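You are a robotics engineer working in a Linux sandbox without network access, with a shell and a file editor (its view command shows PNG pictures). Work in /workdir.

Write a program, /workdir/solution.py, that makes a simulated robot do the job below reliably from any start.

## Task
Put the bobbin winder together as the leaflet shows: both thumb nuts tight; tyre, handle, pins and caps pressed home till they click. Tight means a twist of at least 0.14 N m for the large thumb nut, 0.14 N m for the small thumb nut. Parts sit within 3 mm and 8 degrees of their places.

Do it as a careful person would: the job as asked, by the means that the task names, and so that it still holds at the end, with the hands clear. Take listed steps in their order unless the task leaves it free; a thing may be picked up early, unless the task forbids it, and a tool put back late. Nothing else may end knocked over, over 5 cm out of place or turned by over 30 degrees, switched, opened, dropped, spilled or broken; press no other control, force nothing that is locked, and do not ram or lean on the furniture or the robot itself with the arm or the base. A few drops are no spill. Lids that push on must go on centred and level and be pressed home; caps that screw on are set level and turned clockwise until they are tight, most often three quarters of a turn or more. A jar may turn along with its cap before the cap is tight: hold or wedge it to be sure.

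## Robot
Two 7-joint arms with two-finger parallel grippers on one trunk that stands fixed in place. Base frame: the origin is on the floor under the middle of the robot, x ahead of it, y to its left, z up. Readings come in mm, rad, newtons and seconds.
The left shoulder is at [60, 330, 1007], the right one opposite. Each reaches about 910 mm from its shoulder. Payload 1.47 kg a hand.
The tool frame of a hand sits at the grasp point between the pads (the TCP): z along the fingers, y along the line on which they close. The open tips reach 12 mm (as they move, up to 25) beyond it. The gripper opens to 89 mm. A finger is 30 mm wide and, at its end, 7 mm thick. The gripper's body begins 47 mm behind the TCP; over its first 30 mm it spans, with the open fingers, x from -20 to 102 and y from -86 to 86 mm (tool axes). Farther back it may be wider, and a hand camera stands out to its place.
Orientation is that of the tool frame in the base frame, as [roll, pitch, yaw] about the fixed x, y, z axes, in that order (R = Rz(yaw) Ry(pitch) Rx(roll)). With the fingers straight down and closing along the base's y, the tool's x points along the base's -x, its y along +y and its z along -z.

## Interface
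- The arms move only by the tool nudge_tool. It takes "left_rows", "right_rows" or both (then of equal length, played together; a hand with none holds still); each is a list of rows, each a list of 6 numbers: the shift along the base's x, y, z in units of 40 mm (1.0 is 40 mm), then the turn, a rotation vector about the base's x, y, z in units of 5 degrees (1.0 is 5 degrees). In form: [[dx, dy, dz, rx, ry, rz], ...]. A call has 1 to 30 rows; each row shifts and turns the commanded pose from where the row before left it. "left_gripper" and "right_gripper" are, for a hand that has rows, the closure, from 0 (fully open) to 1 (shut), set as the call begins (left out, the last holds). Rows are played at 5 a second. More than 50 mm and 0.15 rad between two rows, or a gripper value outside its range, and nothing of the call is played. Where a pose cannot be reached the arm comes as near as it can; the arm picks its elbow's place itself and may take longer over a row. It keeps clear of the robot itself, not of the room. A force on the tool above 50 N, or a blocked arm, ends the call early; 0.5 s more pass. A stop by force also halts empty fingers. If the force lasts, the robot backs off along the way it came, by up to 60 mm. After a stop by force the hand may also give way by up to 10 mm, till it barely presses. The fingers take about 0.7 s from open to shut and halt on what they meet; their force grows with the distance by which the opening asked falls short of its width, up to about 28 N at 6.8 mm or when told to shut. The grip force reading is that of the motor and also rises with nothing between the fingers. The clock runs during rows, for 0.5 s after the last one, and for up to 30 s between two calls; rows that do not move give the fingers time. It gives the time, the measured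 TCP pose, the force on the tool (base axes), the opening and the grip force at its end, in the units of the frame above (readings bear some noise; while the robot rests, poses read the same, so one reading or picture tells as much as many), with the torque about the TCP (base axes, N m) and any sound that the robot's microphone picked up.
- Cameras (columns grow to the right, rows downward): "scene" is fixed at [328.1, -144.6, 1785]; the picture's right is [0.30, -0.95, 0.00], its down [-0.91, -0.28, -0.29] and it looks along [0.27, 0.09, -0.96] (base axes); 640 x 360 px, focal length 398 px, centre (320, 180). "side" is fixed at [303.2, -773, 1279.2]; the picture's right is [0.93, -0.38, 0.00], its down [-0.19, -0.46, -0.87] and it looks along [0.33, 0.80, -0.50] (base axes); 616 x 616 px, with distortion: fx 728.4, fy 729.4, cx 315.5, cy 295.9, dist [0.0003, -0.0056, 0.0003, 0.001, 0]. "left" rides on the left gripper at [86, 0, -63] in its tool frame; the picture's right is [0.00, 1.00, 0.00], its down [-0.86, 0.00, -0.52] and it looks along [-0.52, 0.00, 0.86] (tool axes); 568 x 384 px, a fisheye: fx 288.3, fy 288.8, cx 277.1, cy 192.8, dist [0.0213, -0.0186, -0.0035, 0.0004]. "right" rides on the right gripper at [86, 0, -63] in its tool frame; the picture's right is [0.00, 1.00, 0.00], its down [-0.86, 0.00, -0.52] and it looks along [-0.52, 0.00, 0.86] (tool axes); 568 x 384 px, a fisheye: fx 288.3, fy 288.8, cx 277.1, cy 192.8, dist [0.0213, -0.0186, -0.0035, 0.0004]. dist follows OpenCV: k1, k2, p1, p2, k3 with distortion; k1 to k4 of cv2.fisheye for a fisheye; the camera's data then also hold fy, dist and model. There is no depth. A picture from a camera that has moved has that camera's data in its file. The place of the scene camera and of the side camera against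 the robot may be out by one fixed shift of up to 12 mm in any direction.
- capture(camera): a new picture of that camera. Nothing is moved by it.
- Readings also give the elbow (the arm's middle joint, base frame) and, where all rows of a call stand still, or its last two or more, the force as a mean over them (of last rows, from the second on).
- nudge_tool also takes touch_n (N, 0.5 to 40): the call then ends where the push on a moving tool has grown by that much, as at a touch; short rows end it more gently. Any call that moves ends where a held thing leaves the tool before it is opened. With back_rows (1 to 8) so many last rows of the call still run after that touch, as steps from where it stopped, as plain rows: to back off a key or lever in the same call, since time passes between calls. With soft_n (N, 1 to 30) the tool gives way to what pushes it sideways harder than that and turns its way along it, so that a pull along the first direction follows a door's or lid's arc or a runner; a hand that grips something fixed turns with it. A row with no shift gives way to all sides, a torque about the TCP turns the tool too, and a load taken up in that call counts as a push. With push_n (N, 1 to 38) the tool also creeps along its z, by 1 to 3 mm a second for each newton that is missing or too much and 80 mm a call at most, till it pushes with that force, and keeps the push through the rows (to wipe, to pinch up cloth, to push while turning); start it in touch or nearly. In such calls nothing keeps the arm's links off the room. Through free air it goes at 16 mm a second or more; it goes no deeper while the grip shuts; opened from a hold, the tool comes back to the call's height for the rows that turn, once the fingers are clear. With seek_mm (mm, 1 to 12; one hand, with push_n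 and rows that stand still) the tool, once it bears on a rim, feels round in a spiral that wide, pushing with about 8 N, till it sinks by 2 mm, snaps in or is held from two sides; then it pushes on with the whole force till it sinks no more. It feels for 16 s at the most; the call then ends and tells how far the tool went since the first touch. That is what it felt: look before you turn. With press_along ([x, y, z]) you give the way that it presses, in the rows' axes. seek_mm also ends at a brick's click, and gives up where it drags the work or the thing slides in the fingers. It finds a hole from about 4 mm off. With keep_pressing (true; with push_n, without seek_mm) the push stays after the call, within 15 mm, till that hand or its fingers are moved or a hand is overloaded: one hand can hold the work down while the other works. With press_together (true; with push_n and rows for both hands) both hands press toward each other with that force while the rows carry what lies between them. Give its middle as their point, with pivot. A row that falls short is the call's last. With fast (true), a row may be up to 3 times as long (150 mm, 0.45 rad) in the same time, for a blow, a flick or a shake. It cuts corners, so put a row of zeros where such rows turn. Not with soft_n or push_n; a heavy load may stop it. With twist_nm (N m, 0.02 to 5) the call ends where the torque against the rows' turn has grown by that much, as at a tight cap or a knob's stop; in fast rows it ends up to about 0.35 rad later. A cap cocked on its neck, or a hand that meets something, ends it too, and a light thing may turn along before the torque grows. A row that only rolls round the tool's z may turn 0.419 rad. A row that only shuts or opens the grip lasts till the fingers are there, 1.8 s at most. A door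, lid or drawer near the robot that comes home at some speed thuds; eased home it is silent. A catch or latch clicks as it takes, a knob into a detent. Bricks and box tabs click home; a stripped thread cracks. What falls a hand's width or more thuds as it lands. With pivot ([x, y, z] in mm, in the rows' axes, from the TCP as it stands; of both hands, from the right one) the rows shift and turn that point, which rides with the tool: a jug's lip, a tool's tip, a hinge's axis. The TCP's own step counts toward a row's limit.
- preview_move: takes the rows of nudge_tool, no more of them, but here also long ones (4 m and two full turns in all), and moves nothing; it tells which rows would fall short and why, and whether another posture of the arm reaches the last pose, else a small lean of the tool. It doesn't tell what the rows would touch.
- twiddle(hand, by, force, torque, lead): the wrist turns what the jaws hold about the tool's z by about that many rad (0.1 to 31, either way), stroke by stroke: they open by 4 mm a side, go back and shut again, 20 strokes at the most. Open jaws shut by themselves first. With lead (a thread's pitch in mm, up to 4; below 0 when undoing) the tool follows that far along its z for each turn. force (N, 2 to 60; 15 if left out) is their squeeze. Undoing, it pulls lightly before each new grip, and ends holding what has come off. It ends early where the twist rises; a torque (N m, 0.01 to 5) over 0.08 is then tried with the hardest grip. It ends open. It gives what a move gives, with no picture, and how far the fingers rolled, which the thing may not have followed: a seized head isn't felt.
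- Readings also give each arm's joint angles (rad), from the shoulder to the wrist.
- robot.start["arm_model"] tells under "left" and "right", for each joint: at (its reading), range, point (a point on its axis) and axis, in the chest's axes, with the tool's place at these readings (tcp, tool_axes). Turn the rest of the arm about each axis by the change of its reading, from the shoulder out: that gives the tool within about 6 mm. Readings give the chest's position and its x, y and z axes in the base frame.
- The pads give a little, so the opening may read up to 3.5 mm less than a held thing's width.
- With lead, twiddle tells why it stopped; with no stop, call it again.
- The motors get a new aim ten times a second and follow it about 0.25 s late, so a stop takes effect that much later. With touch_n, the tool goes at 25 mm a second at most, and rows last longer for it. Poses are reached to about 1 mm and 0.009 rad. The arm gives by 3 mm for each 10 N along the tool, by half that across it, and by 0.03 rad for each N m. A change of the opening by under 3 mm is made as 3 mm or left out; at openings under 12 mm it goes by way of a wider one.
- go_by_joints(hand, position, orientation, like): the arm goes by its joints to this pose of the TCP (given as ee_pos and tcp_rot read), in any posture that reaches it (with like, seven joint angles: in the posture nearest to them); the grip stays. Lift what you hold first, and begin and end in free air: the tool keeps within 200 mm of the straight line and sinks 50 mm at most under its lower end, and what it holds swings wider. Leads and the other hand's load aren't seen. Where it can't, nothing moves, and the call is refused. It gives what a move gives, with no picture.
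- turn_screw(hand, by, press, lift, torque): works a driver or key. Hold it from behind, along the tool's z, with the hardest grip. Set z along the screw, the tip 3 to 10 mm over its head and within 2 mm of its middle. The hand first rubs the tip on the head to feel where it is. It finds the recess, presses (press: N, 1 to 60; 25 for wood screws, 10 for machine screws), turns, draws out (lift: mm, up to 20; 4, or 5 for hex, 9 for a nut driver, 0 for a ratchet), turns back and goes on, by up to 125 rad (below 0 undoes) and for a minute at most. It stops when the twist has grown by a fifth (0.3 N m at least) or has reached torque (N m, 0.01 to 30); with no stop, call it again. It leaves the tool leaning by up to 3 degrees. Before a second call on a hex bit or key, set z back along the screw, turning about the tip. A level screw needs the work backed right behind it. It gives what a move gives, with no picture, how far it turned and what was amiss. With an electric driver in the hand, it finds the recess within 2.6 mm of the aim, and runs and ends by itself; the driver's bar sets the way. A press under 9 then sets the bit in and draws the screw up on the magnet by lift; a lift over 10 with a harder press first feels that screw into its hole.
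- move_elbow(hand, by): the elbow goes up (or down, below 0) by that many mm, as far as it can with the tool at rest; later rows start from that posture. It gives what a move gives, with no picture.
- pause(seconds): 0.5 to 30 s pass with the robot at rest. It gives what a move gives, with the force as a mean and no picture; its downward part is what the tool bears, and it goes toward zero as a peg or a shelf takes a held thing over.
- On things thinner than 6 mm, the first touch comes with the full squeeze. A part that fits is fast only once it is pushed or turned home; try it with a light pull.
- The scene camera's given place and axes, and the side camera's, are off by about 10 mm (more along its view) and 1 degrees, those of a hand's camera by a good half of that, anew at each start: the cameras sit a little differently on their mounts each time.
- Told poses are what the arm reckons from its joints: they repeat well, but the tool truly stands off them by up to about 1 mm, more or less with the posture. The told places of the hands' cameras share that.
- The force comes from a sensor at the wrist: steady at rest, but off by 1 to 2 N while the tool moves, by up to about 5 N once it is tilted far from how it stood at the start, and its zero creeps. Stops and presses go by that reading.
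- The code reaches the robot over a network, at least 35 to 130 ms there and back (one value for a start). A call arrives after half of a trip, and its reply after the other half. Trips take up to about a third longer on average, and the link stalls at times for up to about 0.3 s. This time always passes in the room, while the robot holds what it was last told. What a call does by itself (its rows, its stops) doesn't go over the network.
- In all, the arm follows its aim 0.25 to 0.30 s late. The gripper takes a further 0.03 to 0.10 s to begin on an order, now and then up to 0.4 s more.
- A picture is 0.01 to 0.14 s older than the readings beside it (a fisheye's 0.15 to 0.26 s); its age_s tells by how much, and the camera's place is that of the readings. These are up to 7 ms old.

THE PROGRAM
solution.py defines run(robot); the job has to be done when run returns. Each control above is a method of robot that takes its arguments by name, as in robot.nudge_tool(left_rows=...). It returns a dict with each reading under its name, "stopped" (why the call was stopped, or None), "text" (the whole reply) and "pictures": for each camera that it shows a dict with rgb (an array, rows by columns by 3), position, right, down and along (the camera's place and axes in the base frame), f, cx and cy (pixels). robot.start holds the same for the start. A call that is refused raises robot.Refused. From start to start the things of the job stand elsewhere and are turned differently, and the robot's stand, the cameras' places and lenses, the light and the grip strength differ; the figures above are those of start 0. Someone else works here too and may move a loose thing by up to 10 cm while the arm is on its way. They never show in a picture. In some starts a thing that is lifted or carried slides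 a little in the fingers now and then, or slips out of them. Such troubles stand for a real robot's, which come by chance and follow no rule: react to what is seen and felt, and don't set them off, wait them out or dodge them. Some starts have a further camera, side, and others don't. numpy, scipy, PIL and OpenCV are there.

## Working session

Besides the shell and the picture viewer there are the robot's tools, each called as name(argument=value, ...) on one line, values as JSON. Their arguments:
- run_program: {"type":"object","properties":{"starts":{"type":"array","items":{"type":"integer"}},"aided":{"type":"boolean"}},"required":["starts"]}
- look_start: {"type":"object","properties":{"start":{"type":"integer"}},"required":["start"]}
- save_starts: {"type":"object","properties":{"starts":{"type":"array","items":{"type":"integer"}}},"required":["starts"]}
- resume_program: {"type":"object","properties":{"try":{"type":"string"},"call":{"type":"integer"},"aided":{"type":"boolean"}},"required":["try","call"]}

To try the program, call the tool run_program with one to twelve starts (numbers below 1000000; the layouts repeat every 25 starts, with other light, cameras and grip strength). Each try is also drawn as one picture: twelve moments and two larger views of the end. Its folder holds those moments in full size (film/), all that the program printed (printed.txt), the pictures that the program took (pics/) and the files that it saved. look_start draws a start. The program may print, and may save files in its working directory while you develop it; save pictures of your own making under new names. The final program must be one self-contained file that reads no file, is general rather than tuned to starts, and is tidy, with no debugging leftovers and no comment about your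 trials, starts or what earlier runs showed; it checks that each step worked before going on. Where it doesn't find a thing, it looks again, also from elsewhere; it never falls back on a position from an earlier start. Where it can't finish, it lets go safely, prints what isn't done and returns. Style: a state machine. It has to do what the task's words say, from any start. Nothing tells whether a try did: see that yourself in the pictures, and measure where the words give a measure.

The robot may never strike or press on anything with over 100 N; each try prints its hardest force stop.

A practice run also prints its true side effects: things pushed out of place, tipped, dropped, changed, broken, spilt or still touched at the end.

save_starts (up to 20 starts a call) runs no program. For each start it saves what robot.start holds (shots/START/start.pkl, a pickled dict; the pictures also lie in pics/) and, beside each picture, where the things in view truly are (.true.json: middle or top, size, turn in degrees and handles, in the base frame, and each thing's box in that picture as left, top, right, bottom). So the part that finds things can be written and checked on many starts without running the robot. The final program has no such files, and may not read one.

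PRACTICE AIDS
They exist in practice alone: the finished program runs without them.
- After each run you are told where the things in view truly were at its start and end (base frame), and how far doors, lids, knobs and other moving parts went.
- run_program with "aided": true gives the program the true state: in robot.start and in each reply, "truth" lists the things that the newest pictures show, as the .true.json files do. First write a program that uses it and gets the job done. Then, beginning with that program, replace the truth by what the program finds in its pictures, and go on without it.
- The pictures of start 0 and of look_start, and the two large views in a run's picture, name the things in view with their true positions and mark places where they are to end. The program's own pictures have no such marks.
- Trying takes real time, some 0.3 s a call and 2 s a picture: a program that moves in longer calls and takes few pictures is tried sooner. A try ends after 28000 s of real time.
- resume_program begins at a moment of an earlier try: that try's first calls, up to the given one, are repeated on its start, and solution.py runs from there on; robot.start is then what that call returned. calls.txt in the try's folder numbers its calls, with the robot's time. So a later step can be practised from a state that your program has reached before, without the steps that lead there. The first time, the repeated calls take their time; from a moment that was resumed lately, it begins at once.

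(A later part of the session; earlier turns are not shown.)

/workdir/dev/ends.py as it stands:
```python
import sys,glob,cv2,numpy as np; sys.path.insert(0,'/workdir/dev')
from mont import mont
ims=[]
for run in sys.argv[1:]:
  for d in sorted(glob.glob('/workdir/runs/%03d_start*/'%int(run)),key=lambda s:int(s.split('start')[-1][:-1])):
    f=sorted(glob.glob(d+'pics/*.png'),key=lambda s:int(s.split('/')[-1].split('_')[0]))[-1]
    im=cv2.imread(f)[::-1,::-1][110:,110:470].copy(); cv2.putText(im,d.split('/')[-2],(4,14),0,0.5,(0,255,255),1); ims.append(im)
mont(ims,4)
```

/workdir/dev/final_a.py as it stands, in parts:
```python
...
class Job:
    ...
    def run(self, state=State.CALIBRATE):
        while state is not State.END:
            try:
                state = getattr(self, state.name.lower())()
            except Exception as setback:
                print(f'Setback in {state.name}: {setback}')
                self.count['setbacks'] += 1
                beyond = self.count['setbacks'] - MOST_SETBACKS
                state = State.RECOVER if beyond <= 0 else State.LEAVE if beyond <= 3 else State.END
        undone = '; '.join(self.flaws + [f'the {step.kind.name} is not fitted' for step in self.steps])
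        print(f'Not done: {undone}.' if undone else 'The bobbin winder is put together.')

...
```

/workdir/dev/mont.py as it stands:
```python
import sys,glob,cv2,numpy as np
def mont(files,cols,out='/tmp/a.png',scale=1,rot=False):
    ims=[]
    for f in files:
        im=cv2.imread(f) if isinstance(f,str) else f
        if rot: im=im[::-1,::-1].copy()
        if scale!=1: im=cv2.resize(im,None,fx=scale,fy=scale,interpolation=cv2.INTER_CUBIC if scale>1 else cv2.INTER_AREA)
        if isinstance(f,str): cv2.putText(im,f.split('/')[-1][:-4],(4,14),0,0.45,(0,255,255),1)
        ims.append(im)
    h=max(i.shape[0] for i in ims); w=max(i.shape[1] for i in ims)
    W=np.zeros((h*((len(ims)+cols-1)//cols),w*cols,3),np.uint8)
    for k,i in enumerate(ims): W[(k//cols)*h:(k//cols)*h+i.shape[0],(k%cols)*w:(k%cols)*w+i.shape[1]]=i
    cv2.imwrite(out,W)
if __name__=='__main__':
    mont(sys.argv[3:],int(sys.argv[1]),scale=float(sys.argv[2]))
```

View /tmp/a.png

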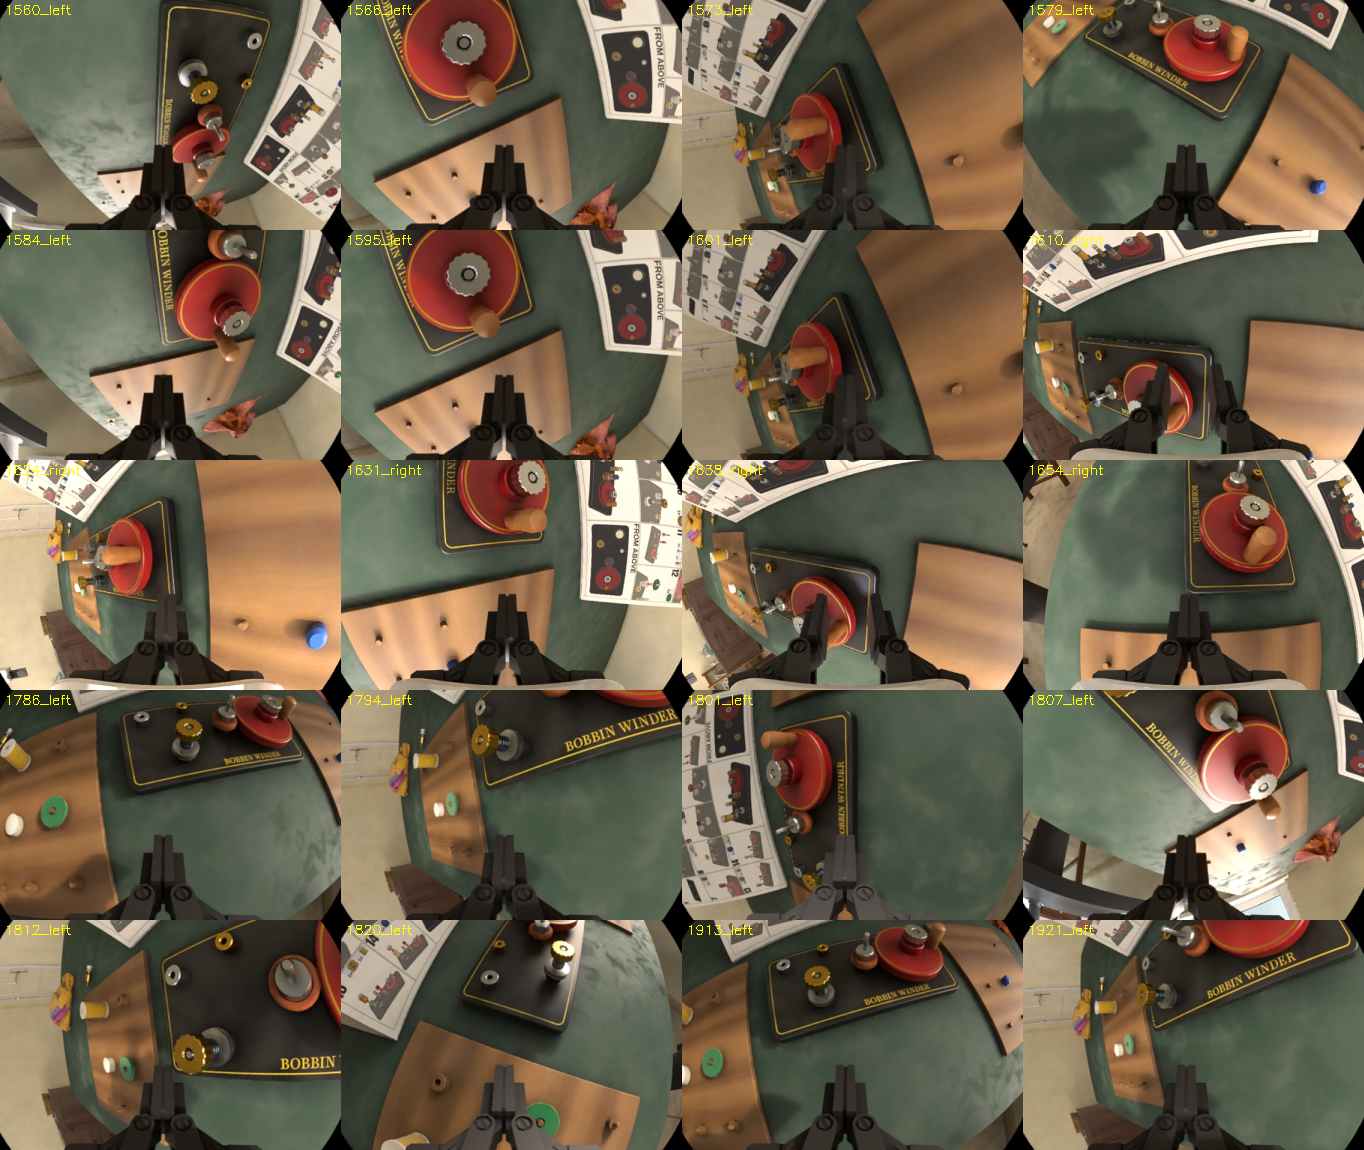

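```bash
cd /workdir && P=runs/064_start112/pics; python dev/mont.py 4 0.6 $P/1104_left.png $P/1109_left.png $P/1112_left.png $P/1119_left.png $P/1129_left.png $P/1142_left.png $P/1146_left.png $P/1149_left.png $P/1162_left.png $P/1166_left.png $P/1169_left.png $P/1181_left.png; sed -n '1040,1085p' runs/064_start112/calls.txt | tr '\n' ';'
```

```text
1040 1469.0 s capture;1041 1469.9 s nudge_tool;1042 1471.6 s go_by_joints;1043 1473.0 s go_by_joints;1044 1474.0 s pause;1045 1474.1 s capture;1046 1476.3 s go_by_joints;1047 1477.4 s pause;1048 1477.4 s capture;1049 1478.3 s nudge_tool;1050 1479.8 s go_by_joints;1051 1481.3 s go_by_joints;1052 1483.7 s go_by_joints;1053 1484.5 s nudge_tool;1054 1485.5 s pause;1055 1485.6 s capture;1056 1487.7 s nudge_tool;1057 1488.9 s nudge_tool;1058 1490.3 s go_by_joints;1059 1491.8 s go_by_joints;1060 1493.2 s go_by_joints;1061 1494.5 s go_by_joints;1062 1495.5 s nudge_tool;1063 1496.6 s pause;1064 1496.6 s capture;1065 1498.8 s nudge_tool;1066 1500.6 s nudge_tool;1067 1501.6 s nudge_tool;1068 1503.6 s nudge_tool;1069 1505.5 s nudge_tool;1070 1506.5 s nudge_tool;1071 1508.0 s nudge_tool;1072 1510.3 s go_by_joints;1073 1511.8 s go_by_joints;1074 1513.2 s go_by_joints;1075 1515.7 s go_by_joints;1076 1516.7 s pause;1077 1516.8 s capture;1078 1518.2 s nudge_tool;1079 1520.5 s go_by_joints;1080 1521.6 s pause;1081 1521.6 s capture;1082 1524.0 s go_by_joints;1083 1525.1 s pause;1084 1525.1 s capture;1085 1526.6 s go_by_joints;
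```

View /tmp/a.png

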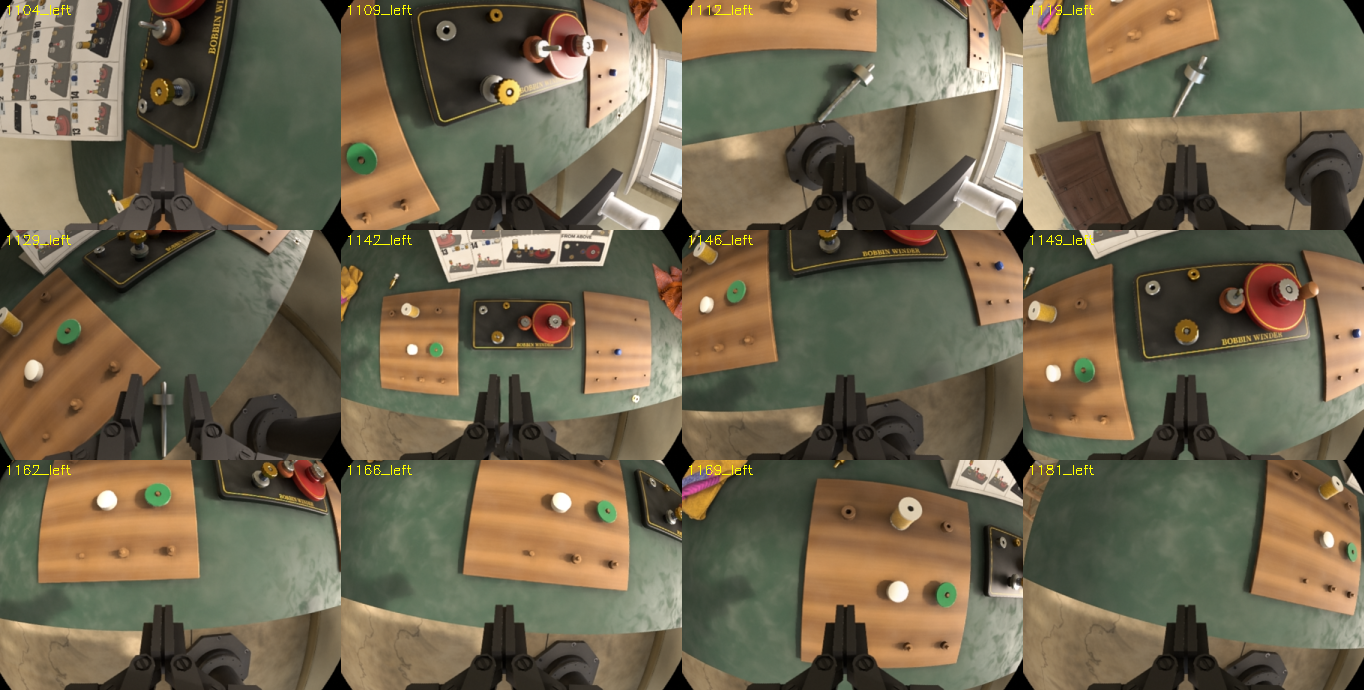

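```bash
cd /workdir && cat src/s60_arm.py; sed -n 305,362p src/s80_job.py
```

```text
from s50_find import *
# ----------------------------------------------------------------------------
# One arm
# ----------------------------------------------------------------------------

CAMERA = np.array([86.0, 0.0, -63.0])
SIGHT = np.array([-0.517, 0.0, 0.856])
LINK_FLOOR = 85.0
CLEARANCE, HOVER = 30.0, 45.0
STRIDE = 0.8    # rad: the most that a joint turns in one go, since the tool may sag on a longer swing
STILL = np.zeros(6)
LIFTS = ((0, 0), (25, 25), (25, 0), (0, 25), (50, 50), (50, 0), (0, 50), (80, 80), (120, 120))   # at each end of a way


class Setback(Exception):
    """A move did not work out as planned."""


class Arm:
    """An arm with its latest readings, its camera, and the part that it holds (in the tool's frame)."""

    def __init__(self, robot, side):
        self.robot, self.side = robot, side
        self.sign = 1 if side == 'left' else -1
        self.joints = Kinematics(robot.start['arm_model'][side], np.array(robot.start['chest position']))
        self.home = Pose(self.joints.shoulder + [340, self.sign * 150, 15], hand_frame(self.sign * 20, 0))
        self.mount = np.zeros(6)
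        self.cast = np.zeros(2, np.float32)
        self.offset = np.zeros(3)   # from this arm's own reckoning to the room's
        self.held = self.lost = None
        self.gripping = self.clicked = self.calibrated = False
        self.read(robot.start)

    def read(self, reply):
        def value(name):
            return np.array(reply[f'{self.side}_{name}'], float)

        self.pose = Pose(value('ee_pos') + self.offset, Rotation.from_euler('xyz', value('tcp_rot')).as_matrix())
        self.angles, self.force, self.torque = value('joint angles'), value('wrist_force'), value('torque')
        self.width = float(value('gripper_width'))
        self.stopped = reply.get('stopped')
        self.clicked |= bool(re.search('heard:.*(snap|click)', reply.get('text', '')))

    def call(self, control, **arguments):
        self.read(getattr(self.robot, control)(**arguments))
        if self.held is not None and (self.width < 3 or 'left the tool' in str(self.stopped)):
            self.lost, self.held = self.load(), None
            raise Setback(f'the {self.lost.kind.name} slipped out of the fingers')

    def play(self, rows, width=None, **options):
        """Plays rows of shifts (mm) and turns (degrees)."""
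        options[f'{self.side}_rows'] = (np.array(rows) / [40, 40, 40, 5, 5, 5]).tolist()
        if width is not None:
            options[f'{self.side}_gripper'] = float(np.clip(1 - width / OPEN, 0, 1))
        self.call('nudge_tool', **options)

    def shift(self, by, rotvec=(0, 0, 0), pace=25.0, **options):
        count = int(np.clip(np.ceil(max(norm(by) / pace, norm(rotvec) / 8)), 1, 30))
        self.play([np.r_[by, rotvec] / count] * count, **options)

    def glide(self, pose, **options):
        """Goes to the pose in a straight line."""
        self.shift(pose.p - self.pose.p, rotvec_of(pose.rot @ self.pose.rot.T), **options)

    def orbit(self, pose, hub):
        """Goes to the pose so that the point which ends at the hub goes straight."""
        pivot = self.pose.rot @ pose.into(hub)
        self.shift(hub - self.pose.p - pivot, rotvec_of(pose.rot @ self.pose.rot.T), pivot=pivot.tolist())

    def descend(self, pose, touch, slow=6.0):
        """Comes down to the pose, the last few millimetres slowly, and stops at a touch."""
        if self.pose.p[2] > pose.p[2] + slow + 1:
            self.glide(pose.shifted(UP * slow), pace=5, touch_n=touch + 2)
            if self.stopped:
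                return
        self.glide(pose, pace=1.0, touch_n=touch)

    def bear_down(self, zero, most, floor, anchor=None):
        """Pushes down till a click, this force or this height, and eases off again.

        The outstretched arm yields by about a millimetre for each newton, and outward by a third of that. The tool
        gives way to side forces, so that the push stays straight, or else keeps near the anchor.
        """
        rot, way = self.pose.rot, np.zeros(6)
        inward = -level(self.joints.azimuth(self.pose.p))
        for count in range(30):
            force = self.force - zero
            if self.clicked or force[2] > most or self.pose.p[2] < floor:
                break
            down = 0 if norm(force[:2]) > 2.5 and count % 3 else min(most + 1 - force[2], 4 if force[2] > 1.5 else 2.5)
            move = 0.3 * force * [1, 1, 0] + down * (0.3 * inward * (force[2] > 1.5) - UP)
            if anchor is not None and force[2] > 3:
                move += np.clip(0.8 * (anchor - self.pose.p), -2, 2) * [1, 1, 0]
            step = np.r_[move, 0.7 * rotvec_of(rot @ self.pose.rot.T)]
            self.shift(step[:3], step[3:], pace=2.5)
            if self.stopped:
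                return
            way += step
        share = np.clip((self.force[2] - zero[2]) / max(-way[2], 1), 0, 1)
        if share * way[2] < -1.5:
            self.shift(-share * way[:3], -share * way[3:], pace=6)

    def rise(self, height, pace=12.0):
        """Goes straight up by this much."""
        self.glide_free(self.pose.shifted(UP * height), pace=pace)

    def glide_free(self, pose, **options):
        """Glides through what should be free air."""
        for _ in range(2):
            self.glide(pose, **options)
            if self.is_at(pose, 5) or self.stopped and 'left the tool' not in self.stopped:
                break
        if not self.is_at(pose, 6):
            raise Setback(f'the {self.side} arm fell short: {self.stopped}')

    def follow(self, way):
        """Goes through these poses, a row for each, as far as the arm gets."""
        rows = [np.r_[b.p - a.p, rotvec_of(b.rot @ a.rot.T)] for a, b in zip(way, way[1:])]
        for first in range(0, len(rows), 30):
            if self.is_at(way[first], 10):
                self.play(rows[first:first + 30])

    def stride(self, pose, angles):
        """Goes to the pose in short swings, which keep to the way of evenly turning joints."""
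        count = 2 + int(np.abs(angles - self.angles).max() / STRIDE)
        stops = self.joints.way(self.pose, self.angles, angles, count)[1:-1] + [pose]
        for stop, like in zip(stops, np.linspace(self.angles, angles, count)[1:]):
            self.swing(stop, like)

    def swing(self, pose, angles):
        """Goes to the pose by the joints; if the robot declines, by rows along the same way."""
        try:
            self.call('go_by_joints', hand=self.side, position=(pose.p - self.offset).tolist(), like=angles.tolist(),
                      orientation=Rotation.from_matrix(pose.rot).as_euler('xyz').tolist())
        except self.robot.Refused:
            self.follow(self.joints.way(self.pose, self.angles, angles, 61))
        if self.stopped or not self.is_at(pose, 15):
            raise Setback(f'the {self.side} arm was stopped on its way: {self.stopped}')

    def open_to(self, width):
        self.held, self.gripping = None, False
        if abs(self.width - width) > 1.5:
            self.play([STILL], width)

    def grip(self, width, name):
        """Shuts the jaws on something that should be this wide."""
        self.gripping = True
        self.play([STILL], 0)
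        if not width - 5 < self.width < width + 2.5:
            raise Setback(f'the fingers did not get hold of the {name}')

    def rest(self):
        self.call('pause', seconds=0.5)

    def look(self):
        self.rest()
        picture = self.robot.capture(camera=self.side)['pictures'][self.side]
        picture = {**picture, 'position': picture['position'] + self.offset}
        return View(picture, self.pose, self.width, self.cast).correct(self.mount)

    def is_at(self, pose, within=3.0):
        return norm(pose.p - self.pose.p) < within and norm(rotvec_of(pose.rot @ self.pose.rot.T)) < within

    def load(self):
        """The held part, in the room's frame."""
        return self.held.moved(self.pose)

    def cloud(self, width=None):
        """Points of the hand and of what it holds, in the tool's frame; also those at this other opening."""
        carried = [] if self.held is None else [self.held.points()[::15]]
        return np.concatenate([*hand_points(self.width), *carried, *([] if width is None else hand_points(width))])

    def posture(self, pose, room):
        return self.joints.posture(pose, room.table + LINK_FLOOR)

    def strain(self, pose, room):
        """How hard it is for the arm to take this pose, and to come to it from above."""
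        return max(self.posture(pose.shifted(UP * up), room)[1] for up in (0, HOVER + 20))

    def travel(self, pose, room, width=None):
        """Goes to a pose in free air: straight up if need be, across by the joints, and straight down.

        The jaws are set to the width once they are clear of everything.
        """
        legs = self._set_out(pose, room, width)
        if not legs:
            self.unwind()
            legs = self._set_out(pose, room, width)
        if not legs:
            raise Setback(f'the {self.side} arm finds no free way')
        if width is not None:
            self.open_to(width)
        for stop, angles in legs:
            if not self.is_at(stop, 2) or np.abs(angles - self.angles).max() > 0.25:
                self.stride(stop, angles)
        if not self.is_at(pose, 1.5):
            self.glide_free(pose)

    def _set_out(self, pose, room, width):
        """Climbs to where a free way to the pose begins, and gives its legs; or None."""
        goal = self.posture(pose, room)[0]
        wide = goal is not None and np.abs(goal - self.angles).max() > STRIDE
        relief, cloud, origin = room.overview(), self.cloud(width), self.pose

        def gap(place):
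            return relief.gap(place.out(cloud), 12)

        for clearance, (rise, fall) in itertools.product([2 * CLEARANCE, CLEARANCE] if wide else [CLEARANCE], LIFTS):
            start = origin.shifted(UP * (rise + max(clearance - gap(origin), 0)))
            end = pose.shifted(UP * (fall + max(clearance - gap(pose), 0)))
            if self._legs(start, self.angles, end, room, gap):
                self.climb(start, room)
                legs = gap(self.pose) > 5 and self._legs(self.pose, self.angles, end, room, gap)
                if legs:
                    return legs
        return None

    def unwind(self):
        """Gets out of a cramped posture: straight up, straight home, and there into the usual posture."""
        self.shift(UP * max(self.home.p[2] - self.pose.p[2], 0))
        self.glide(self.home)
        self.swing(self.home, self.joints.posture(self.home, 0)[0])

    def carry(self, pose, room):
        """Travels with a part: low, straight and at an easy pace, so that it would not fall far or off the table."""
        goal = self.posture(pose, room)[0]
        if goal is not None:
            ends = self.load().centre, pose.out(self.held.centre)
            way = self.joints.way(self.pose, self.angles, goal, 21)
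            turning = 20 * max(norm(rotvec_of(b.rot @ a.rot.T)) for a, b in zip(way, way[1:]))
            count = 3 + int(max(norm(ends[1] - ends[0]) / 18, turning / 7.5))
            way = [Pose(centre - place.rot @ self.held.centre, place.rot) for centre, place
                   in zip(np.linspace(*ends, count), self.joints.way(self.pose, self.angles, goal, count))]
            relief, cloud = room.overview(), self.cloud()
            needs = np.array([max(CLEARANCE - relief.gap(place.out(cloud), 12), 0) for place in way])
            ramps = 20 * np.maximum(np.abs(np.arange(count) - np.arange(count)[:, None]) - 1, 0)
            way = [place.shifted(UP * lift) for place, lift in zip(way, (needs - ramps).max(1))]
            self.climb(way[0], room)
            self.follow(way)
            log('   carried', count, 'lift %.0f' % needs.max(), 'off %.1f' % norm(self.pose.p - way[-1].p), 'dq', self.angles - goal, self.stopped)  #DEV
        self.travel(pose, room)

    def climb(self, pose, room):
        """Goes up to the pose; by the joints if the straight way ends at a joint's stop."""
        if not self.is_at(pose):
            self.glide(pose)
        angles = self.posture(pose, room)[0]
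        if not self.is_at(pose, 8) and angles is not None and np.abs(angles - self.angles).max() < 0.8:
            self.swing(pose, angles)

    def _legs(self, start, angles, end, room, gap, splits=2):
        """Stops on a way by the joints that sags little and stays free, or None."""
        goal = self.posture(end, room)[0]
        if goal is None:
            return None
        way = self.joints.way(start, angles, goal, 25)
        sag = min(start.p[2], end.p[2]) - min(place.p[2] for place in way)
        stray = np.linalg.norm([place.p for place in way] - np.linspace(start.p, end.p, len(way)), axis=1).max()
        if sag < 35 and stray < 150 and min(map(gap, way)) > min(20, gap(start) - 1):
            return [(end, goal)]
        halfway = (start.p + end.p + 2 * way[12].p) / 4
        middle = Pose(np.r_[halfway[:2], max(start.p[2], end.p[2]) + 10], way[12].rot)
        for inward in (0, 50) if splits else ():
            stop = middle.shifted(-inward * level(self.joints.azimuth(middle.p)))
            stop = stop.shifted(UP * max(CLEARANCE - gap(stop), 0))
            first = self._legs(start, angles, stop, room, gap, splits - 1)
            second = first and self._legs(stop, first[-1][1], end, room, gap, splits - 1)
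            if second:
                return first + second
        return None


def aimed(point, rot, distance, sight=SIGHT):
    """The tool's pose that has this point on a line of sight of its camera, by default in the picture's middle."""
    return Pose(point - rot @ (CAMERA + distance * sight), rot)
    def plan(self):
        if not self.spend('moves', MOST_MOVES):
            return State.LEAVE
        body = self.target.body
        planner = self.planner(body)
        hindrance = self.hindrance(planner)
        if hindrance:
            self.errands.append(hindrance)
            return State.INSPECT
        if self.target in self.errands:
            self.errands.remove(self.target)
            self.carry = planner.aside()
            return State.PICK if self.carry else State.INSPECT
        seat = self.room.seat_of(self.step)
        self.carry = planner.first_carry(replace(seat, centre=seat.centre + UP * SEAT_SLACK))
        if not self.carry:
            raise Setback(f'there is no way to grip the {body.kind.name}')
        return State.PICK

    def hindrance(self, planner):
        """A loose neighbour that lies on the target or keeps the fingers from it, or None."""
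        body = planner.body
        near = [find for find in self.finds if find.body in self.room.loose and find.body is not body
                and find not in self.errands and not self.count[find.kind]
                and norm(find.body.centre - body.centre) < body.shape.size + find.body.shape.size + 35]
        own = Relief(body.centre, 150, np.inf)
        own.heights[own.cells(body.points())] = body.centre[2]
        gains = {find: 10.0 * np.any(find.body.points()[:, 2] > own.under(find.body.points()) + 3) for find in near}
        cost = planner.grasp_cost() if near else 0
        if cost > 7:
            gains = {find: max(gain, cost - planner.grasp_cost([find.body])) for find, gain in gains.items()}
        worst = max(gains, key=gains.get, default=None)
        if worst is None or gains[worst] < 3:
            return None
        self.count[worst.kind] += 1
        return worst

    def pick(self):
        take = self.carry.take
        arm, body = self.use(take.arm), take.body
        log('  carry %.1f grip %.1f' % (self.carry.cost, take.grip.cost), take, self.carry.put)  #DEV
        arm.travel(take.pose.shifted(UP * HOVER), self.room, take.opening)
        patch = Patch(arm.look(), body.centre, body.shape.size + 10)
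        fit = refine(body.shape, [patch], Fit(body.centre, body.axis), spread=(1.2, 1.2, 0.3), lean=0.5)
        show(patch, body.shape, fit, 'hover'); log('   hover', fit.centre - body.centre, '%.2f %.0f' % (fit.match, fit.evidence))  #DEV
        if fit.match < 0.16 and fit.evidence < -4:
            raise Setback(f'the {body.kind.name} is no longer there')
        shift = (fit.centre - body.centre) * [1, 1, 0] * np.clip(fit.match / 0.15 - 1, 0, 1)
        pose = take.pose.shifted(shift)
        arm.descend(pose, 4)
        if not arm.is_at(pose, 2.5):
            raise Setback(f'the fingers met something on their way to the {body.kind.name}')
        arm.grip(take.grip.width, body.kind.name)
        arm.held = replace(body, centre=body.centre + shift).moved(arm.pose.inverse())
        arm.held.centre[1], arm.held.axis = 0, unit(arm.held.axis * ([0, 1, 0] if take.grip.endwise else [1, 0, 1]))
        self.replace_find(self.target, None)
        arm.rise(HOVER, pace=8)
        on_base = (np.abs(self.room.base.into(self.carry.put.body.centre)[:2]) < BASE_HALF).all()
```

```bash
cd /workdir && cat src/s45_room.py; sed -n 1,200p src/s50_find.py
```

```text
from s35_base import *
from s40_kin import *
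# ----------------------------------------------------------------------------
# The room as a map of heights, and the hand as a cloud of points
# ----------------------------------------------------------------------------

BOARD_HALF = np.array([130.0, 120.0])
BOARD_THICK = 8.0
PEG, SOCKET = rod(3.5, 7, 0.8), tube(3, 8, 12)
BOSS = Shape([(0, 0), (6, 0), (6, 8), (2.5, 8), (2.5, 14), (0, 14)])
BOARD_PEGS = (
    {(-95, -85): BOSS, (-95, -25): BOSS, (-95, 30): PEG, (-20, -70): BOSS, (-20, 0): PEG,
     (75, -70): SOCKET, (75, 0): PEG, (75, 70): SOCKET},
    {(-95, 87): PEG, (-95, 25): PEG, (-95, -89): PEG, (-25, 87): PEG, (-25, 25): PEG, (65, -48): PEG},
)


@dataclass(eq=False)
class Body:
    """A turned thing in the room; a part of the kit has a kind, and a wheel also the direction of its crank."""

    shape: Shape
    centre: np.ndarray
    axis: np.ndarray
    kind: Kind = None
    crank: np.ndarray = None

    @property
    def foot(self):
        return self.centre - self.axis * self.shape.height / 2

    def moved(self, pose):
        crank = None if self.crank is None else pose.rot @ self.crank
        return Body(self.shape, pose.out(self.centre), pose.rot @ self.axis, self.kind, crank)

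    def crank_pin(self):
        centre = self.foot + CRANK_RADIUS * self.crank + (WHEEL_FACE + CRANK_PIN.height / 2) * self.axis
        return Body(CRANK_PIN, centre, self.axis)

    def points(self):
        points = place(self.shape.skin, self.centre, self.axis)
        return points if self.crank is None else np.r_[points, self.crank_pin().points()]


def standing(shape, pose, spot, lift=0.0, kind=None):
    """A body that stands at this spot of a level frame."""
    return Body(shape, pose.out([*spot, lift + shape.height / 2]), UP, kind)


class Relief:
    """Heights on a millimetre grid round a place."""

    def __init__(self, middle, half, floor):
        self.corner, self.floor = np.round(np.asarray(middle[:2]) - half), floor
        self.heights = np.full((2 * np.broadcast_to(half, 2)).astype(int), floor, np.float32)
        self.grown = {}

    def cells(self, points):
        index = (points[..., :2] - self.corner + 0.5).astype(np.int32)
        return (np.clip(index[..., 0], 0, self.heights.shape[0] - 1),
                np.clip(index[..., 1], 0, self.heights.shape[1] - 1))

    def add_points(self, points):
        np.maximum.at(self.heights, self.cells(points), points[:, 2].astype(np.float32))
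        return self

    def add_plate(self, top, half):
        corners = top.out(rectangle(half))
        mask = np.zeros(self.heights.shape, np.uint8)
        cv2.fillConvexPoly(mask, np.round((corners[:, :2] - self.corner)[:, ::-1] * 16).astype(np.int32), 1, shift=4)
        self.heights[mask > 0] = np.maximum(self.heights[mask > 0], top.p[2])

    def under(self, points, margin=0):
        """The greatest height within this margin of each point; the least, for a margin below 0."""
        if margin not in self.grown:
            self.grown[margin] = (cv2.dilate if margin >= 0 else cv2.erode)(self.heights, disc_kernel(abs(margin)))
        return self.grown[margin][self.cells(points)]

    def gap(self, points, margin):
        """How far the lowest of these points (along the last axis but one) stays above the heights."""
        return (points[..., 2] - self.under(points, margin)).min(-1)


class Room:
    """All that is known of the work place."""

    def __init__(self, base):
        self.base = base
        self.table = base.p[2] - BASE_THICK
        self.boards = []        # (pose of the top, pegs)
        self.bulky = np.zeros((0, 3))
        self.front = -np.inf    # where the table ends toward the robot
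        self.loose = []
        self.fixtures = [standing(shape, base, spot) for spot, shape in FIXTURES.items()]
        self.fitted = {}        # step: body

    def mounted(self):
        return self.fixtures + list(self.fitted.values())

    def move_base(self, base):
        for body in self.mounted():
            vars(body).update(vars(body.moved(base @ self.base.inverse())))
        self.base = base

    def slide_base(self, seen):
        """Moves the base over the table to where its line is seen, which looks the same half a turn round."""
        rot = seen.rot if seen.rot[:, 0] @ self.base.rot[:, 0] > 0 else turn([0, 0, 180]) @ seen.rot
        self.move_base(Pose(np.r_[seen.p[:2], self.base.p[2]], rot))

    def part(self, kind):
        """The fitted part of this kind, or None."""
        return next((body for body in self.fitted.values() if body.kind is kind), None)

    def seat_of(self, step):
        """The step's part as it is to end; the handle goes where the wheel's crank is."""
        post = step.post
        if post is CRANK_POST and self.part(WHEEL):
            post = self.base.into(self.part(WHEEL).crank_pin().centre)[:2]
        return standing(step.kind.shape, self.base, post, step.seat, step.kind)

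    def pegs(self):
        return [standing(shape, top, spot) for top, pegs in self.boards for spot, shape in pegs.items()]

    def rims(self):
        """The corners of the rectangles that the base and the boards show."""
        rims = [self.base.out(rectangle(half, z))
                for half, z in ((LINE_HALF, 0), (BASE_HALF, 0), (BASE_HALF, -BASE_THICK))]
        return rims + [top.out(rectangle(BOARD_HALF, z)) for top, _ in self.boards for z in (0, -BOARD_THICK)]

    def ground(self, middle, half):
        """The table with the boards and the base's plate."""
        relief = Relief(middle, half, self.table)
        for top, _ in self.boards:
            relief.add_plate(top, BOARD_HALF)
        relief.add_plate(self.base, BASE_HALF)
        return relief

    def relief(self, middle, half=280, without=()):
        relief = self.ground(middle, half)
        inside = (np.abs(self.bulky[:, :2] - middle[:2]) < half).all(1)
        for shift in itertools.product((0, 1), (0, 1), (0,)):
            relief.add_points(self.bulky[inside] + shift)
        for body in self.mounted() + self.pegs() + self.loose:
            if body not in without and (np.abs(body.centre[:2] - middle[:2]) < half).all():
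                relief.add_points(body.points())
        return relief

    def overview(self):
        return self.relief(self.base.p, np.array([450, 850]))


def prism(outline, half, spacing):
    """Points on a prism: its outline (n x 2) gives the last two coordinates, and it spans +-half in the first."""
    outline = np.array(outline, float)
    rim = np.concatenate([np.linspace(a, b, int(np.ceil(norm(b - a) / spacing)), endpoint=False)
                          for a, b in zip(outline, np.roll(outline, -1, 0))])
    grid = np.stack(np.meshgrid(*(np.arange(lo, hi, spacing) for lo, hi in zip(rim.min(0), rim.max(0)))), -1)
    face = np.array([p for p in grid.reshape(-1, 2)
                     if cv2.pointPolygonTest(outline.astype(np.float32), tuple(p), True) > spacing / 2]).reshape(-1, 2)
    layers = np.linspace(-half, half, int(np.ceil(2 * half / spacing)) + 1)
    return np.concatenate([np.c_[np.full(len(rim), x), rim] for x in layers]
                          + [np.c_[np.full(len(face), x), face] for x in (-half, half)])


PAD_HALF, PAD_LENGTH = 16.0, 38.0
FINGER = np.r_[prism([(0, 0), (7, 0), (7, -PAD_LENGTH), (0, -PAD_LENGTH)], PAD_HALF, 3.6),
               prism([(8, -8), (12, -8), (12, -PAD_LENGTH), (8, -PAD_LENGTH)], 11, 4.5)]
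KNUCKLE = prism([(7, -38), (18, -38), (32, -60), (53, -72), (12, -72)], 17, 10)
HOUSING = np.concatenate([
    prism([(-26, -47), (26, -47), (38, -85), (38, -155), (-38, -155), (-38, -85)], 52, 14),
    prism([(-36, -84), (-59, -84), (-59, -122), (-36, -122)], 17, 12),
    prism([(78, -84), (101, -71), (111, -92), (89, -105), (38, -135), (38, -110)], 20, 10),
    prism([(-45, -155), (45, -155), (45, -290), (-45, -290)], 45, 30)])[:, [1, 0, 2]]


@lru_cache(64)
def hand_points(width):
    """Points of the fingers, and of the rest of the hand, in the tool's frame."""
    shift = np.array([0, width / 2, tip_reach(width)])
    fingers, knuckles = (np.r_[part + shift, (part + shift) * [1, -1, 1]] for part in (FINGER, KNUCKLE))
    return fingers, np.r_[knuckles, HOUSING]
from s45_room import *
# ----------------------------------------------------------------------------
# Finding things on the table
# ----------------------------------------------------------------------------

LEAST_SCORE, CLEAR_SCORE = 5.0, 18.0
TABLE_HALF = np.array([400, 800])   # how far from the base things are looked for


class Mosaic:
    """The table from above, put together from many views."""

    CELL = 2.0

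    def __init__(self, views, room):
        x, y, _ = room.base.p
        self.grid = ground_grid((x - 330, x + 260), (y - 720, y + 720), room.table + BOARD_THICK, self.CELL)
        sums, weights = np.zeros(self.grid.shape[:2] + (5,)), np.zeros(self.grid.shape[:2])
        for view in views:
            uv = view.project(self.grid)
            steepness = (view.eye.p[2] - self.grid[..., 2]) / np.linalg.norm(view.eye.p - self.grid, axis=-1)
            shown = (sample(view.usable(), uv) == 255) & (steepness > 0.62)
            nearest = ndimage.distance_transform_edt(~shown, return_distances=False, return_indices=True)
            rgb = sample(cv2.blur(view.rgb, (2, 2)), uv + 0.5)[tuple(nearest)]
            tones = self._tones(rgb)
            oddness = np.linalg.norm(tones - self._tones(cv2.medianBlur(rgb, 23)), axis=2) / 0.2
            soft = cv2.GaussianBlur(tones, (0, 0), 1.0)
            slope = np.linalg.norm(cv2.morphologyEx(soft, cv2.MORPH_GRADIENT, np.ones((3, 3), np.uint8)), axis=2)
            layers = np.dstack([tones[..., :2] - view.cast, np.minimum(oddness, 1.5), slope, rgb.min(2) > GLARE])
            weight = shown * steepness ** 40
            sums += weight[..., None] * layers
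            weights += weight
        sums = (sums / (weights[..., None] + 1e-30)).astype(np.float32)
        self.known, self.hue = weights > 0, sums[..., :2]
        self.oddness, self.slope, self.glare = np.moveaxis(sums[..., 2:], 2, 0)

    @staticmethod
    def _tones(rgb):
        return np.dstack([hue_of(rgb), 0.5 * np.log(rgb.mean(2, dtype=np.float32) + 8)])

    def at(self, image, points):
        return sample(image, ((points[..., :2] - self.grid[0, 0, :2]) / self.CELL)[..., ::-1])

    def covered_by(self, top, half):
        return (np.abs(top.into(self.grid)[..., :2]) < half).all(-1)

    def board(self, side):
        """The top of the board on this side (a mask), or None."""
        wood = cv2.GaussianBlur((Colour.BOARD.likeness(self.hue) * side).astype(np.float32), (0, 0), 1.0)
        rim = np.array([[t, s][::way] for way in (1, -1) for s in (1, -1) for t in np.linspace(-0.9, 0.9, 30)])
        outward = np.trunc(rim)

        def contrast(x, reach):
            top = Pose(np.r_[x[:2], 0], turn([0, 0, x[2]]))
            rings = np.array([np.c_[rim * BOARD_HALF + step * outward, np.zeros(len(rim))] for step in (-reach, reach)])
            inside, outside = self.at(wood, top.out(rings)).mean(1)
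            return inside - outside

        mass = cv2.blur(wood, (int(2 * BOARD_HALF.min() / self.CELL),) * 2, borderType=cv2.BORDER_CONSTANT)
        middle = self.grid[np.unravel_index(mass.argmax(), mass.shape)]
        x = np.r_[middle[:2], 0]
        for reach, turning in ((20, 10), (12, 4), (6, 2), (4, 1), (3, 0.4), (3, 0.2)):
            steps = np.array(list(itertools.product(range(-2, 3), repeat=3))) * [2 * turning, 2 * turning, turning]
            scores = np.array([contrast(x + step, reach) for step in steps])
            x = x + steps[scores > scores.max() - 0.004].mean(0)
        return Pose(np.r_[x[:2], middle[2]], turn([0, 0, x[2]])) if contrast(x, 5) > 0.3 else None

    def top(self, room, parts):
        """Where the table's top is bare, or bears only boards, small things and these parts."""
        plates = self.covered_by(room.base, BASE_HALF + 8)
        for top, _ in room.boards:
            plates |= self.covered_by(top, BOARD_HALF + 8)
        for body in parts:
            plates |= np.linalg.norm((self.grid - body.centre)[..., :2], axis=2) < body.shape.radius + 14
        around = (cv2.dilate(plates.astype(np.uint8), disc_kernel(20)) > 0) & ~plates & self.known
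        bare = np.linalg.norm(self.hue - np.median(self.hue[around], 0), axis=2) < 0.25
        bare &= self.slope < 0.045 + np.median(self.slope[around])
        top = (plates | (bare | (Colour.RED.likeness(self.hue) > 0.6)) & self.known).astype(np.uint8)
        labels = ndimage.label(cv2.morphologyEx(top, cv2.MORPH_OPEN, disc_kernel(3)))[0]
        top = ndimage.binary_fill_holes(np.isin(labels, labels[plates & (labels > 0)])).astype(np.uint8)
        return cv2.morphologyEx(top, cv2.MORPH_CLOSE, disc_kernel(20)) > 0

    def peaks(self, kind, area):
        """Places in the area that stand out in the colours of this kind."""
        likeness = np.max([0.5 * self.glare] + [colour.likeness(self.hue) for colour in kind.colours], 0)
        plain = kind.shape.radius < 20
        score = likeness * (np.maximum(self.oddness - 0.25, 0) if plain else 1.0) * area
        score = cv2.GaussianBlur(score.astype(np.float32), (0, 0), max(0.5 * kind.shape.radius, 4) / self.CELL)
        tops = (score == cv2.dilate(score, disc_kernel(5))) & (score > 0.025)
        return self.grid[tops][np.argsort(-score[tops])]


def map_room(views, mosaic, room):
    """Enters the boards, the table's edge and the bulky things; gives the area where parts may lie."""
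    aside = room.base.into(mosaic.grid)[..., 1]
    boards = zip((mosaic.board(aside > 0), mosaic.board(aside < 0)), BOARD_PEGS)
    room.boards = [(top, pegs) for top, pegs in boards if top is not None]
    ground = room.ground(room.base.p, TABLE_HALF)
    wheels = [sight_at(WHEEL, spot, views, room, ground) for spot in mosaic.peaks(WHEEL, mosaic.known)[:4]]
    top = mosaic.top(room, [seen.body for seen in wheels if seen and seen.score > CLEAR_SCORE])
    room.front = float(np.median(mosaic.grid[top.argmax(0), 0, 0][top.any(0)]))
    beyond = ~top & mosaic.known & (mosaic.grid[..., 0] > room.front + 40)
    beyond = cv2.morphologyEx(beyond.astype(np.uint8), cv2.MORPH_OPEN, disc_kernel(5)) > 0
    depth = ndimage.distance_transform_edt(~top) * mosaic.CELL
    room.bulky = np.c_[mosaic.grid[beyond][:, :2], room.table + np.minimum(6 + 1.9 * depth[beyond], 320)]
    return (cv2.dilate(top.astype(np.uint8), disc_kernel(6)) > 0) & ~beyond


@cache
def attitudes(kind):
    """Directions of the axis in which a loose part of this kind may be found, by families."""
    shape, families = kind.shape, []
    for tilt in shape.rests:
        if kind.reversible and tilt > 91:
            continue
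        if 0 < tilt < 180:
            span = 180 if kind.reversible and tilt > 89 else 360
            yaws = np.linspace(0, span, int(np.ceil(np.radians(span) * shape.size / 4)), endpoint=False)
            families.append([level(yaw) * sind(tilt) + UP * cosd(tilt) for yaw in yaws])
        else:
            lean = min(28, np.degrees(np.arctan(BOARD_THICK / shape.radius)))
            families.append([UP * cosd(tilt)])
            families.append([level(yaw) * sind(lean) + UP * cosd(tilt - lean) for yaw in range(0, 360, 45)])
    return families


def patches_at(views, room, point, half, count=4):
    """Cut-outs from the nearest views, in which the edges of the base and of the boards do not count."""
    showing = [view for view in views if view.shows(point[None])[0]]
    patches = [Patch(view, point, half) for view in sorted(showing, key=lambda view: norm(view.eye.p - point))[:count]]
    for patch in patches:
        patch.ignore(room.rims())
    return patches


@dataclass(eq=False)
class Sighting:
    body: Body
    match: float
    colour: float
    score: float


def unrest(body, ground):
    """By how many mm the body misses lying at rest on the ground, be it too deep or without support."""
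    points = body.points()[::5]
    clearance = points[:, 2] - ground.under(points, 2)
    offsets = (points - body.centre - body.shape.balance * body.axis)[:, :2]
    sides = offsets @ np.array([level(a)[:2] for a in range(0, 360, 45)]).T > 2.5
    floating = np.where(sides, clearance[:, None], np.inf).min(0).max()
    return max(floating, -(points[:, 2] - ground.under(points, -4)).min(), 0)


def sighting(kind, patches, fit, ground, trust):
    """Weighs a fit by its outline, its prominence, its colour, and by whether the body would rest there."""
    flip = -1 if kind.reversible and fit.axis[2] < 0 else 1
    body = Body(kind.shape, fit.centre, flip * fit.axis, kind)
    colour = colour_share(kind, patches, fit)
    doubt = np.clip(0.22 * (unrest(body, ground) - 1.0), 0, 0.55)
    if ground.under(body.centre, -7) > ground.floor + BASE_THICK - 1:
        trust *= 0.65   # the lettering on the base passes for many things
    evidence = fit.evidence + 6 + 10 * prominence(kind.shape, patches, fit)
    return Sighting(body, fit.match, colour, trust * evidence * min(colour / 0.35, 1) * (1 - doubt))


def laid_flat(shape, fit, table):
    """The nearest pose in which the shape lies on the table, or a whole number of boards above it."""
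    tilt = min(shape.rests, key=lambda tilt: abs(tilt - angle(fit.axis, UP)))
    axis = level(heading(fit.axis)) * sind(tilt) + UP * cosd(tilt)
    boards = max(np.round((fit.centre[2] - shape.depth(axis) - table) / BOARD_THICK), 0)
    return Fit(np.r_[fit.centre[:2], table + boards * BOARD_THICK + shape.depth(axis)], axis)


def settle(kind, patches, starts, ground):
    """The best sighting that these rough fits lead to, free or laid flat; nothing could prop up a very slight tilt."""
    shape, found = kind.shape, []
    for start in starts:
        free = refine(shape, patches, start, (2.0, 1.4, 1.0, 0.8))
        level_start = laid_flat(shape, free, ground.floor)
        flat = refine(shape, patches, level_start, (1.4, 1.0, 0.8), (3, 3, 0.25), 0.1)
        if abs(level_start.axis[2]) > 0.99 and angle(free.axis, level_start.axis) < min(150 / shape.radius, 12):
            free = refine(shape, patches, Fit(free.centre, level_start.axis), (1.0, 0.8), lean=0.1)
        found += [sighting(kind, patches, free, ground, 0.9), sighting(kind, patches, flat, ground, 1.0)]
    return max(found, key=lambda seen: seen.score, default=None)


def sight(kind, patches, spot, reach, ground):
    """The best sighting of this kind with its bulk within reach of the spot, or None."""
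    shape, steps = kind.shape, np.linspace(-reach, reach, 2 * int(reach / 2) + 1)
    lifts = np.arange(ground.under(spot, -12), ground.under(spot, 12) + 10, 4)[:8]
    shifts = np.array(list(itertools.product(spot[0] + steps, spot[1] + steps, lifts)))

    def rough(axis):
        centres = shifts + UP * shape.depth(axis) - shape.balance * axis * [1, 1, 0]
        scores = scan(shape, patches, centres, axis)
        return Fit(centres[scores.argmax()], axis, evidence=scores.max() / len(patches))

    def best(axes):
        return sorted(map(rough, axes), key=lambda fit: -fit.evidence)
```

```bash
cd /workdir && python dev/ends.py 64; for d in runs/064_start*; do echo "$d: $(tail -1 $d/printed.txt | cut -c1-80)"; done
```

```text
runs/064_start111: The bobbin winder is put together.
runs/064_start112: Not done: the spool pin is not fitted; the thread guide is not fitted; the felt 
runs/064_start113: The bobbin winder is put together.
runs/064_start114: The bobbin winder is put together.
runs/064_start115: The bobbin winder is put together.
runs/064_start116: The bobbin winder is put together.
runs/064_start117: The bobbin winder is put together.
runs/064_start118: The bobbin winder is put together.
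runs/064_start119: The bobbin winder is put together.
runs/064_start120: The bobbin winder is put together.
runs/064_start122: The bobbin winder is put together.
runs/064_start24: The bobbin winder is put together.
```

View /tmp/a.png

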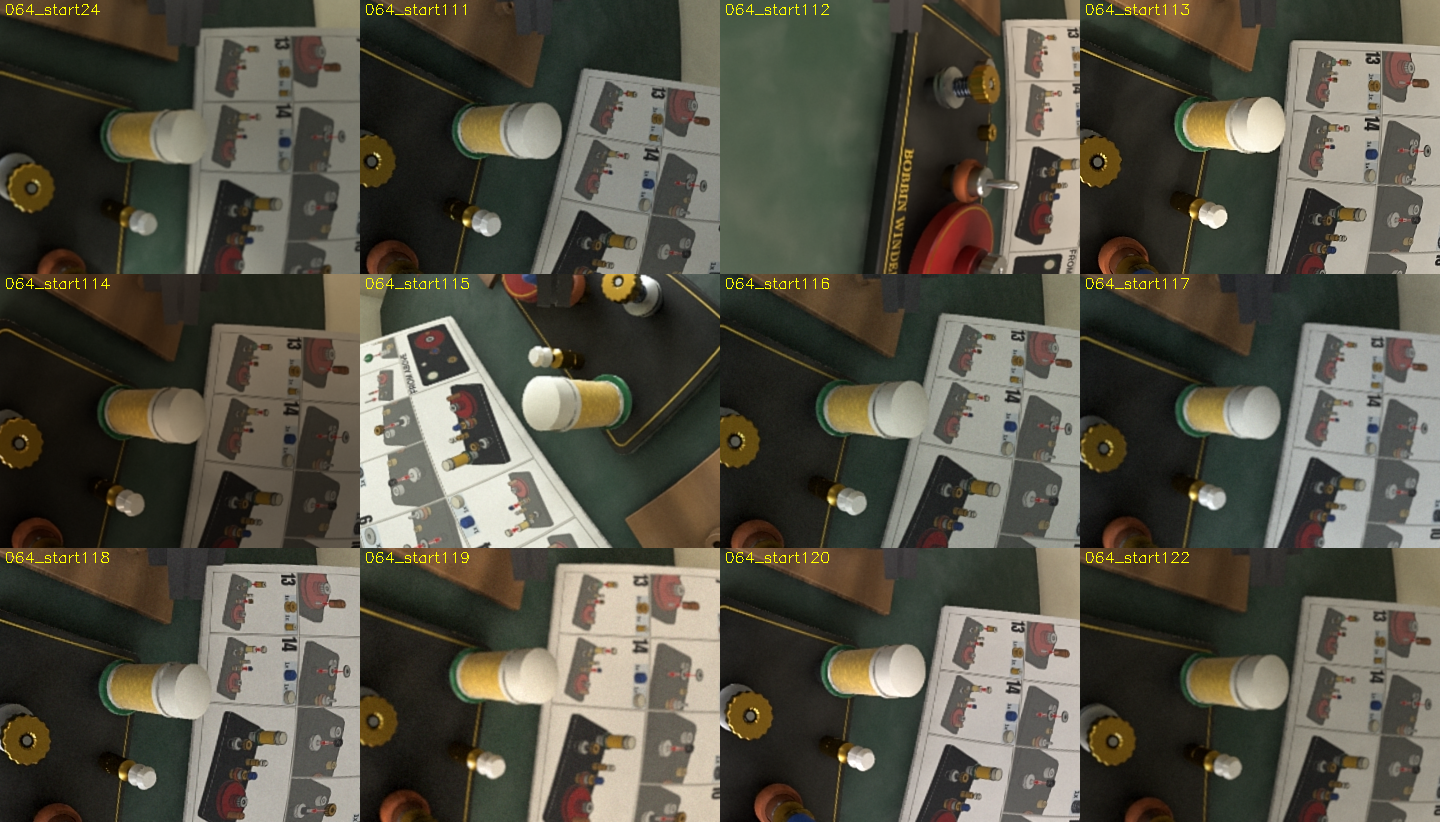

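```bash
cd /workdir && for d in runs/045_* runs/052_* runs/054_* runs/057_* runs/063_* runs/064_*; do l=$(grep -E "^Not done" $d/printed.txt | cut -c1-70); [ -n "$l" ] && echo "$d: $l | $(grep -E '^Setback' $d/printed.txt | sed 's/Setback in //' | tail -14 | cut -c1-60 | uniq -c | head -6 | tr '\n' ';' | tr -s ' ')"; done; echo; cat runs/05[247]_*/printed.txt runs/06[34]_*/printed.txt | grep -E "^Setback" | sed 's/Setback in //' | cut -c1-70 | sort | uniq -c | sort -rn | head -50
```

```text
runs/045_start12: Not done: the spool pin is not fitted; the thread guide is not fitted; |  1 INSPECT: the left arm was stopped on its way: stopped (left ; 11 PLAN: there is no way to grip the spool pin; 1 PICK: the fingers did not get hold of the spool pin; 1 PLAN: there is no way to grip the spool pin;
runs/045_start18: Not done: the spool pin is not fitted; the thread guide is not fitted; |  1 FIT: the spool pin slipped out of the fingers; 1 PICK: the fingers did not get hold of the spool pin;
runs/045_start20: Not done: the thread guide is not fitted; the felt pad is not fitted;  |  14 PLAN: there is no way to grip the thread guide;
runs/045_start21: Not done: the bobbin cap has not clicked. | 
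runs/045_start22: Not done: the thread guide is not fitted; the felt pad is not fitted;  |  1 SET_DOWN: the thread guide slipped out of the fingers; 13 PLAN: there is no way to grip the thread guide;
runs/064_start112: Not done: the spool pin is not fitted; the thread guide is not fitted; |  1 FIT: the spool pin slipped out of the fingers; 2 PICK: the fingers did not get hold of the spool pin; 1 PLAN: there is no way to grip the spool pin; 2 PICK: the fingers did not get hold of the spool pin; 1 PLAN: there is no way to grip the spool pin; 2 PICK: the fingers did not get hold of the spool pin;

      6 PICK: the fingers did not get hold of the spool pin
      2 PLAN: there is no way to grip the spool pin
      2 FIT: the spool pin slipped out of the fingers
      1 VERIFY: the base was not seen where it had been
      1 SET_DOWN: the crank handle slipped out of the fingers
      1 PICK: the spacer slipped out of the fingers
      1 PICK: the fingers met something on their way to the spacer
      1 PICK: the drive wheel is no longer there
      1 FIT: the tension spring slipped out of the fingers
      1 FIT: the spacer slipped out of the fingers
      1 FIT: the small thumb nut slipped out of the fingers
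```

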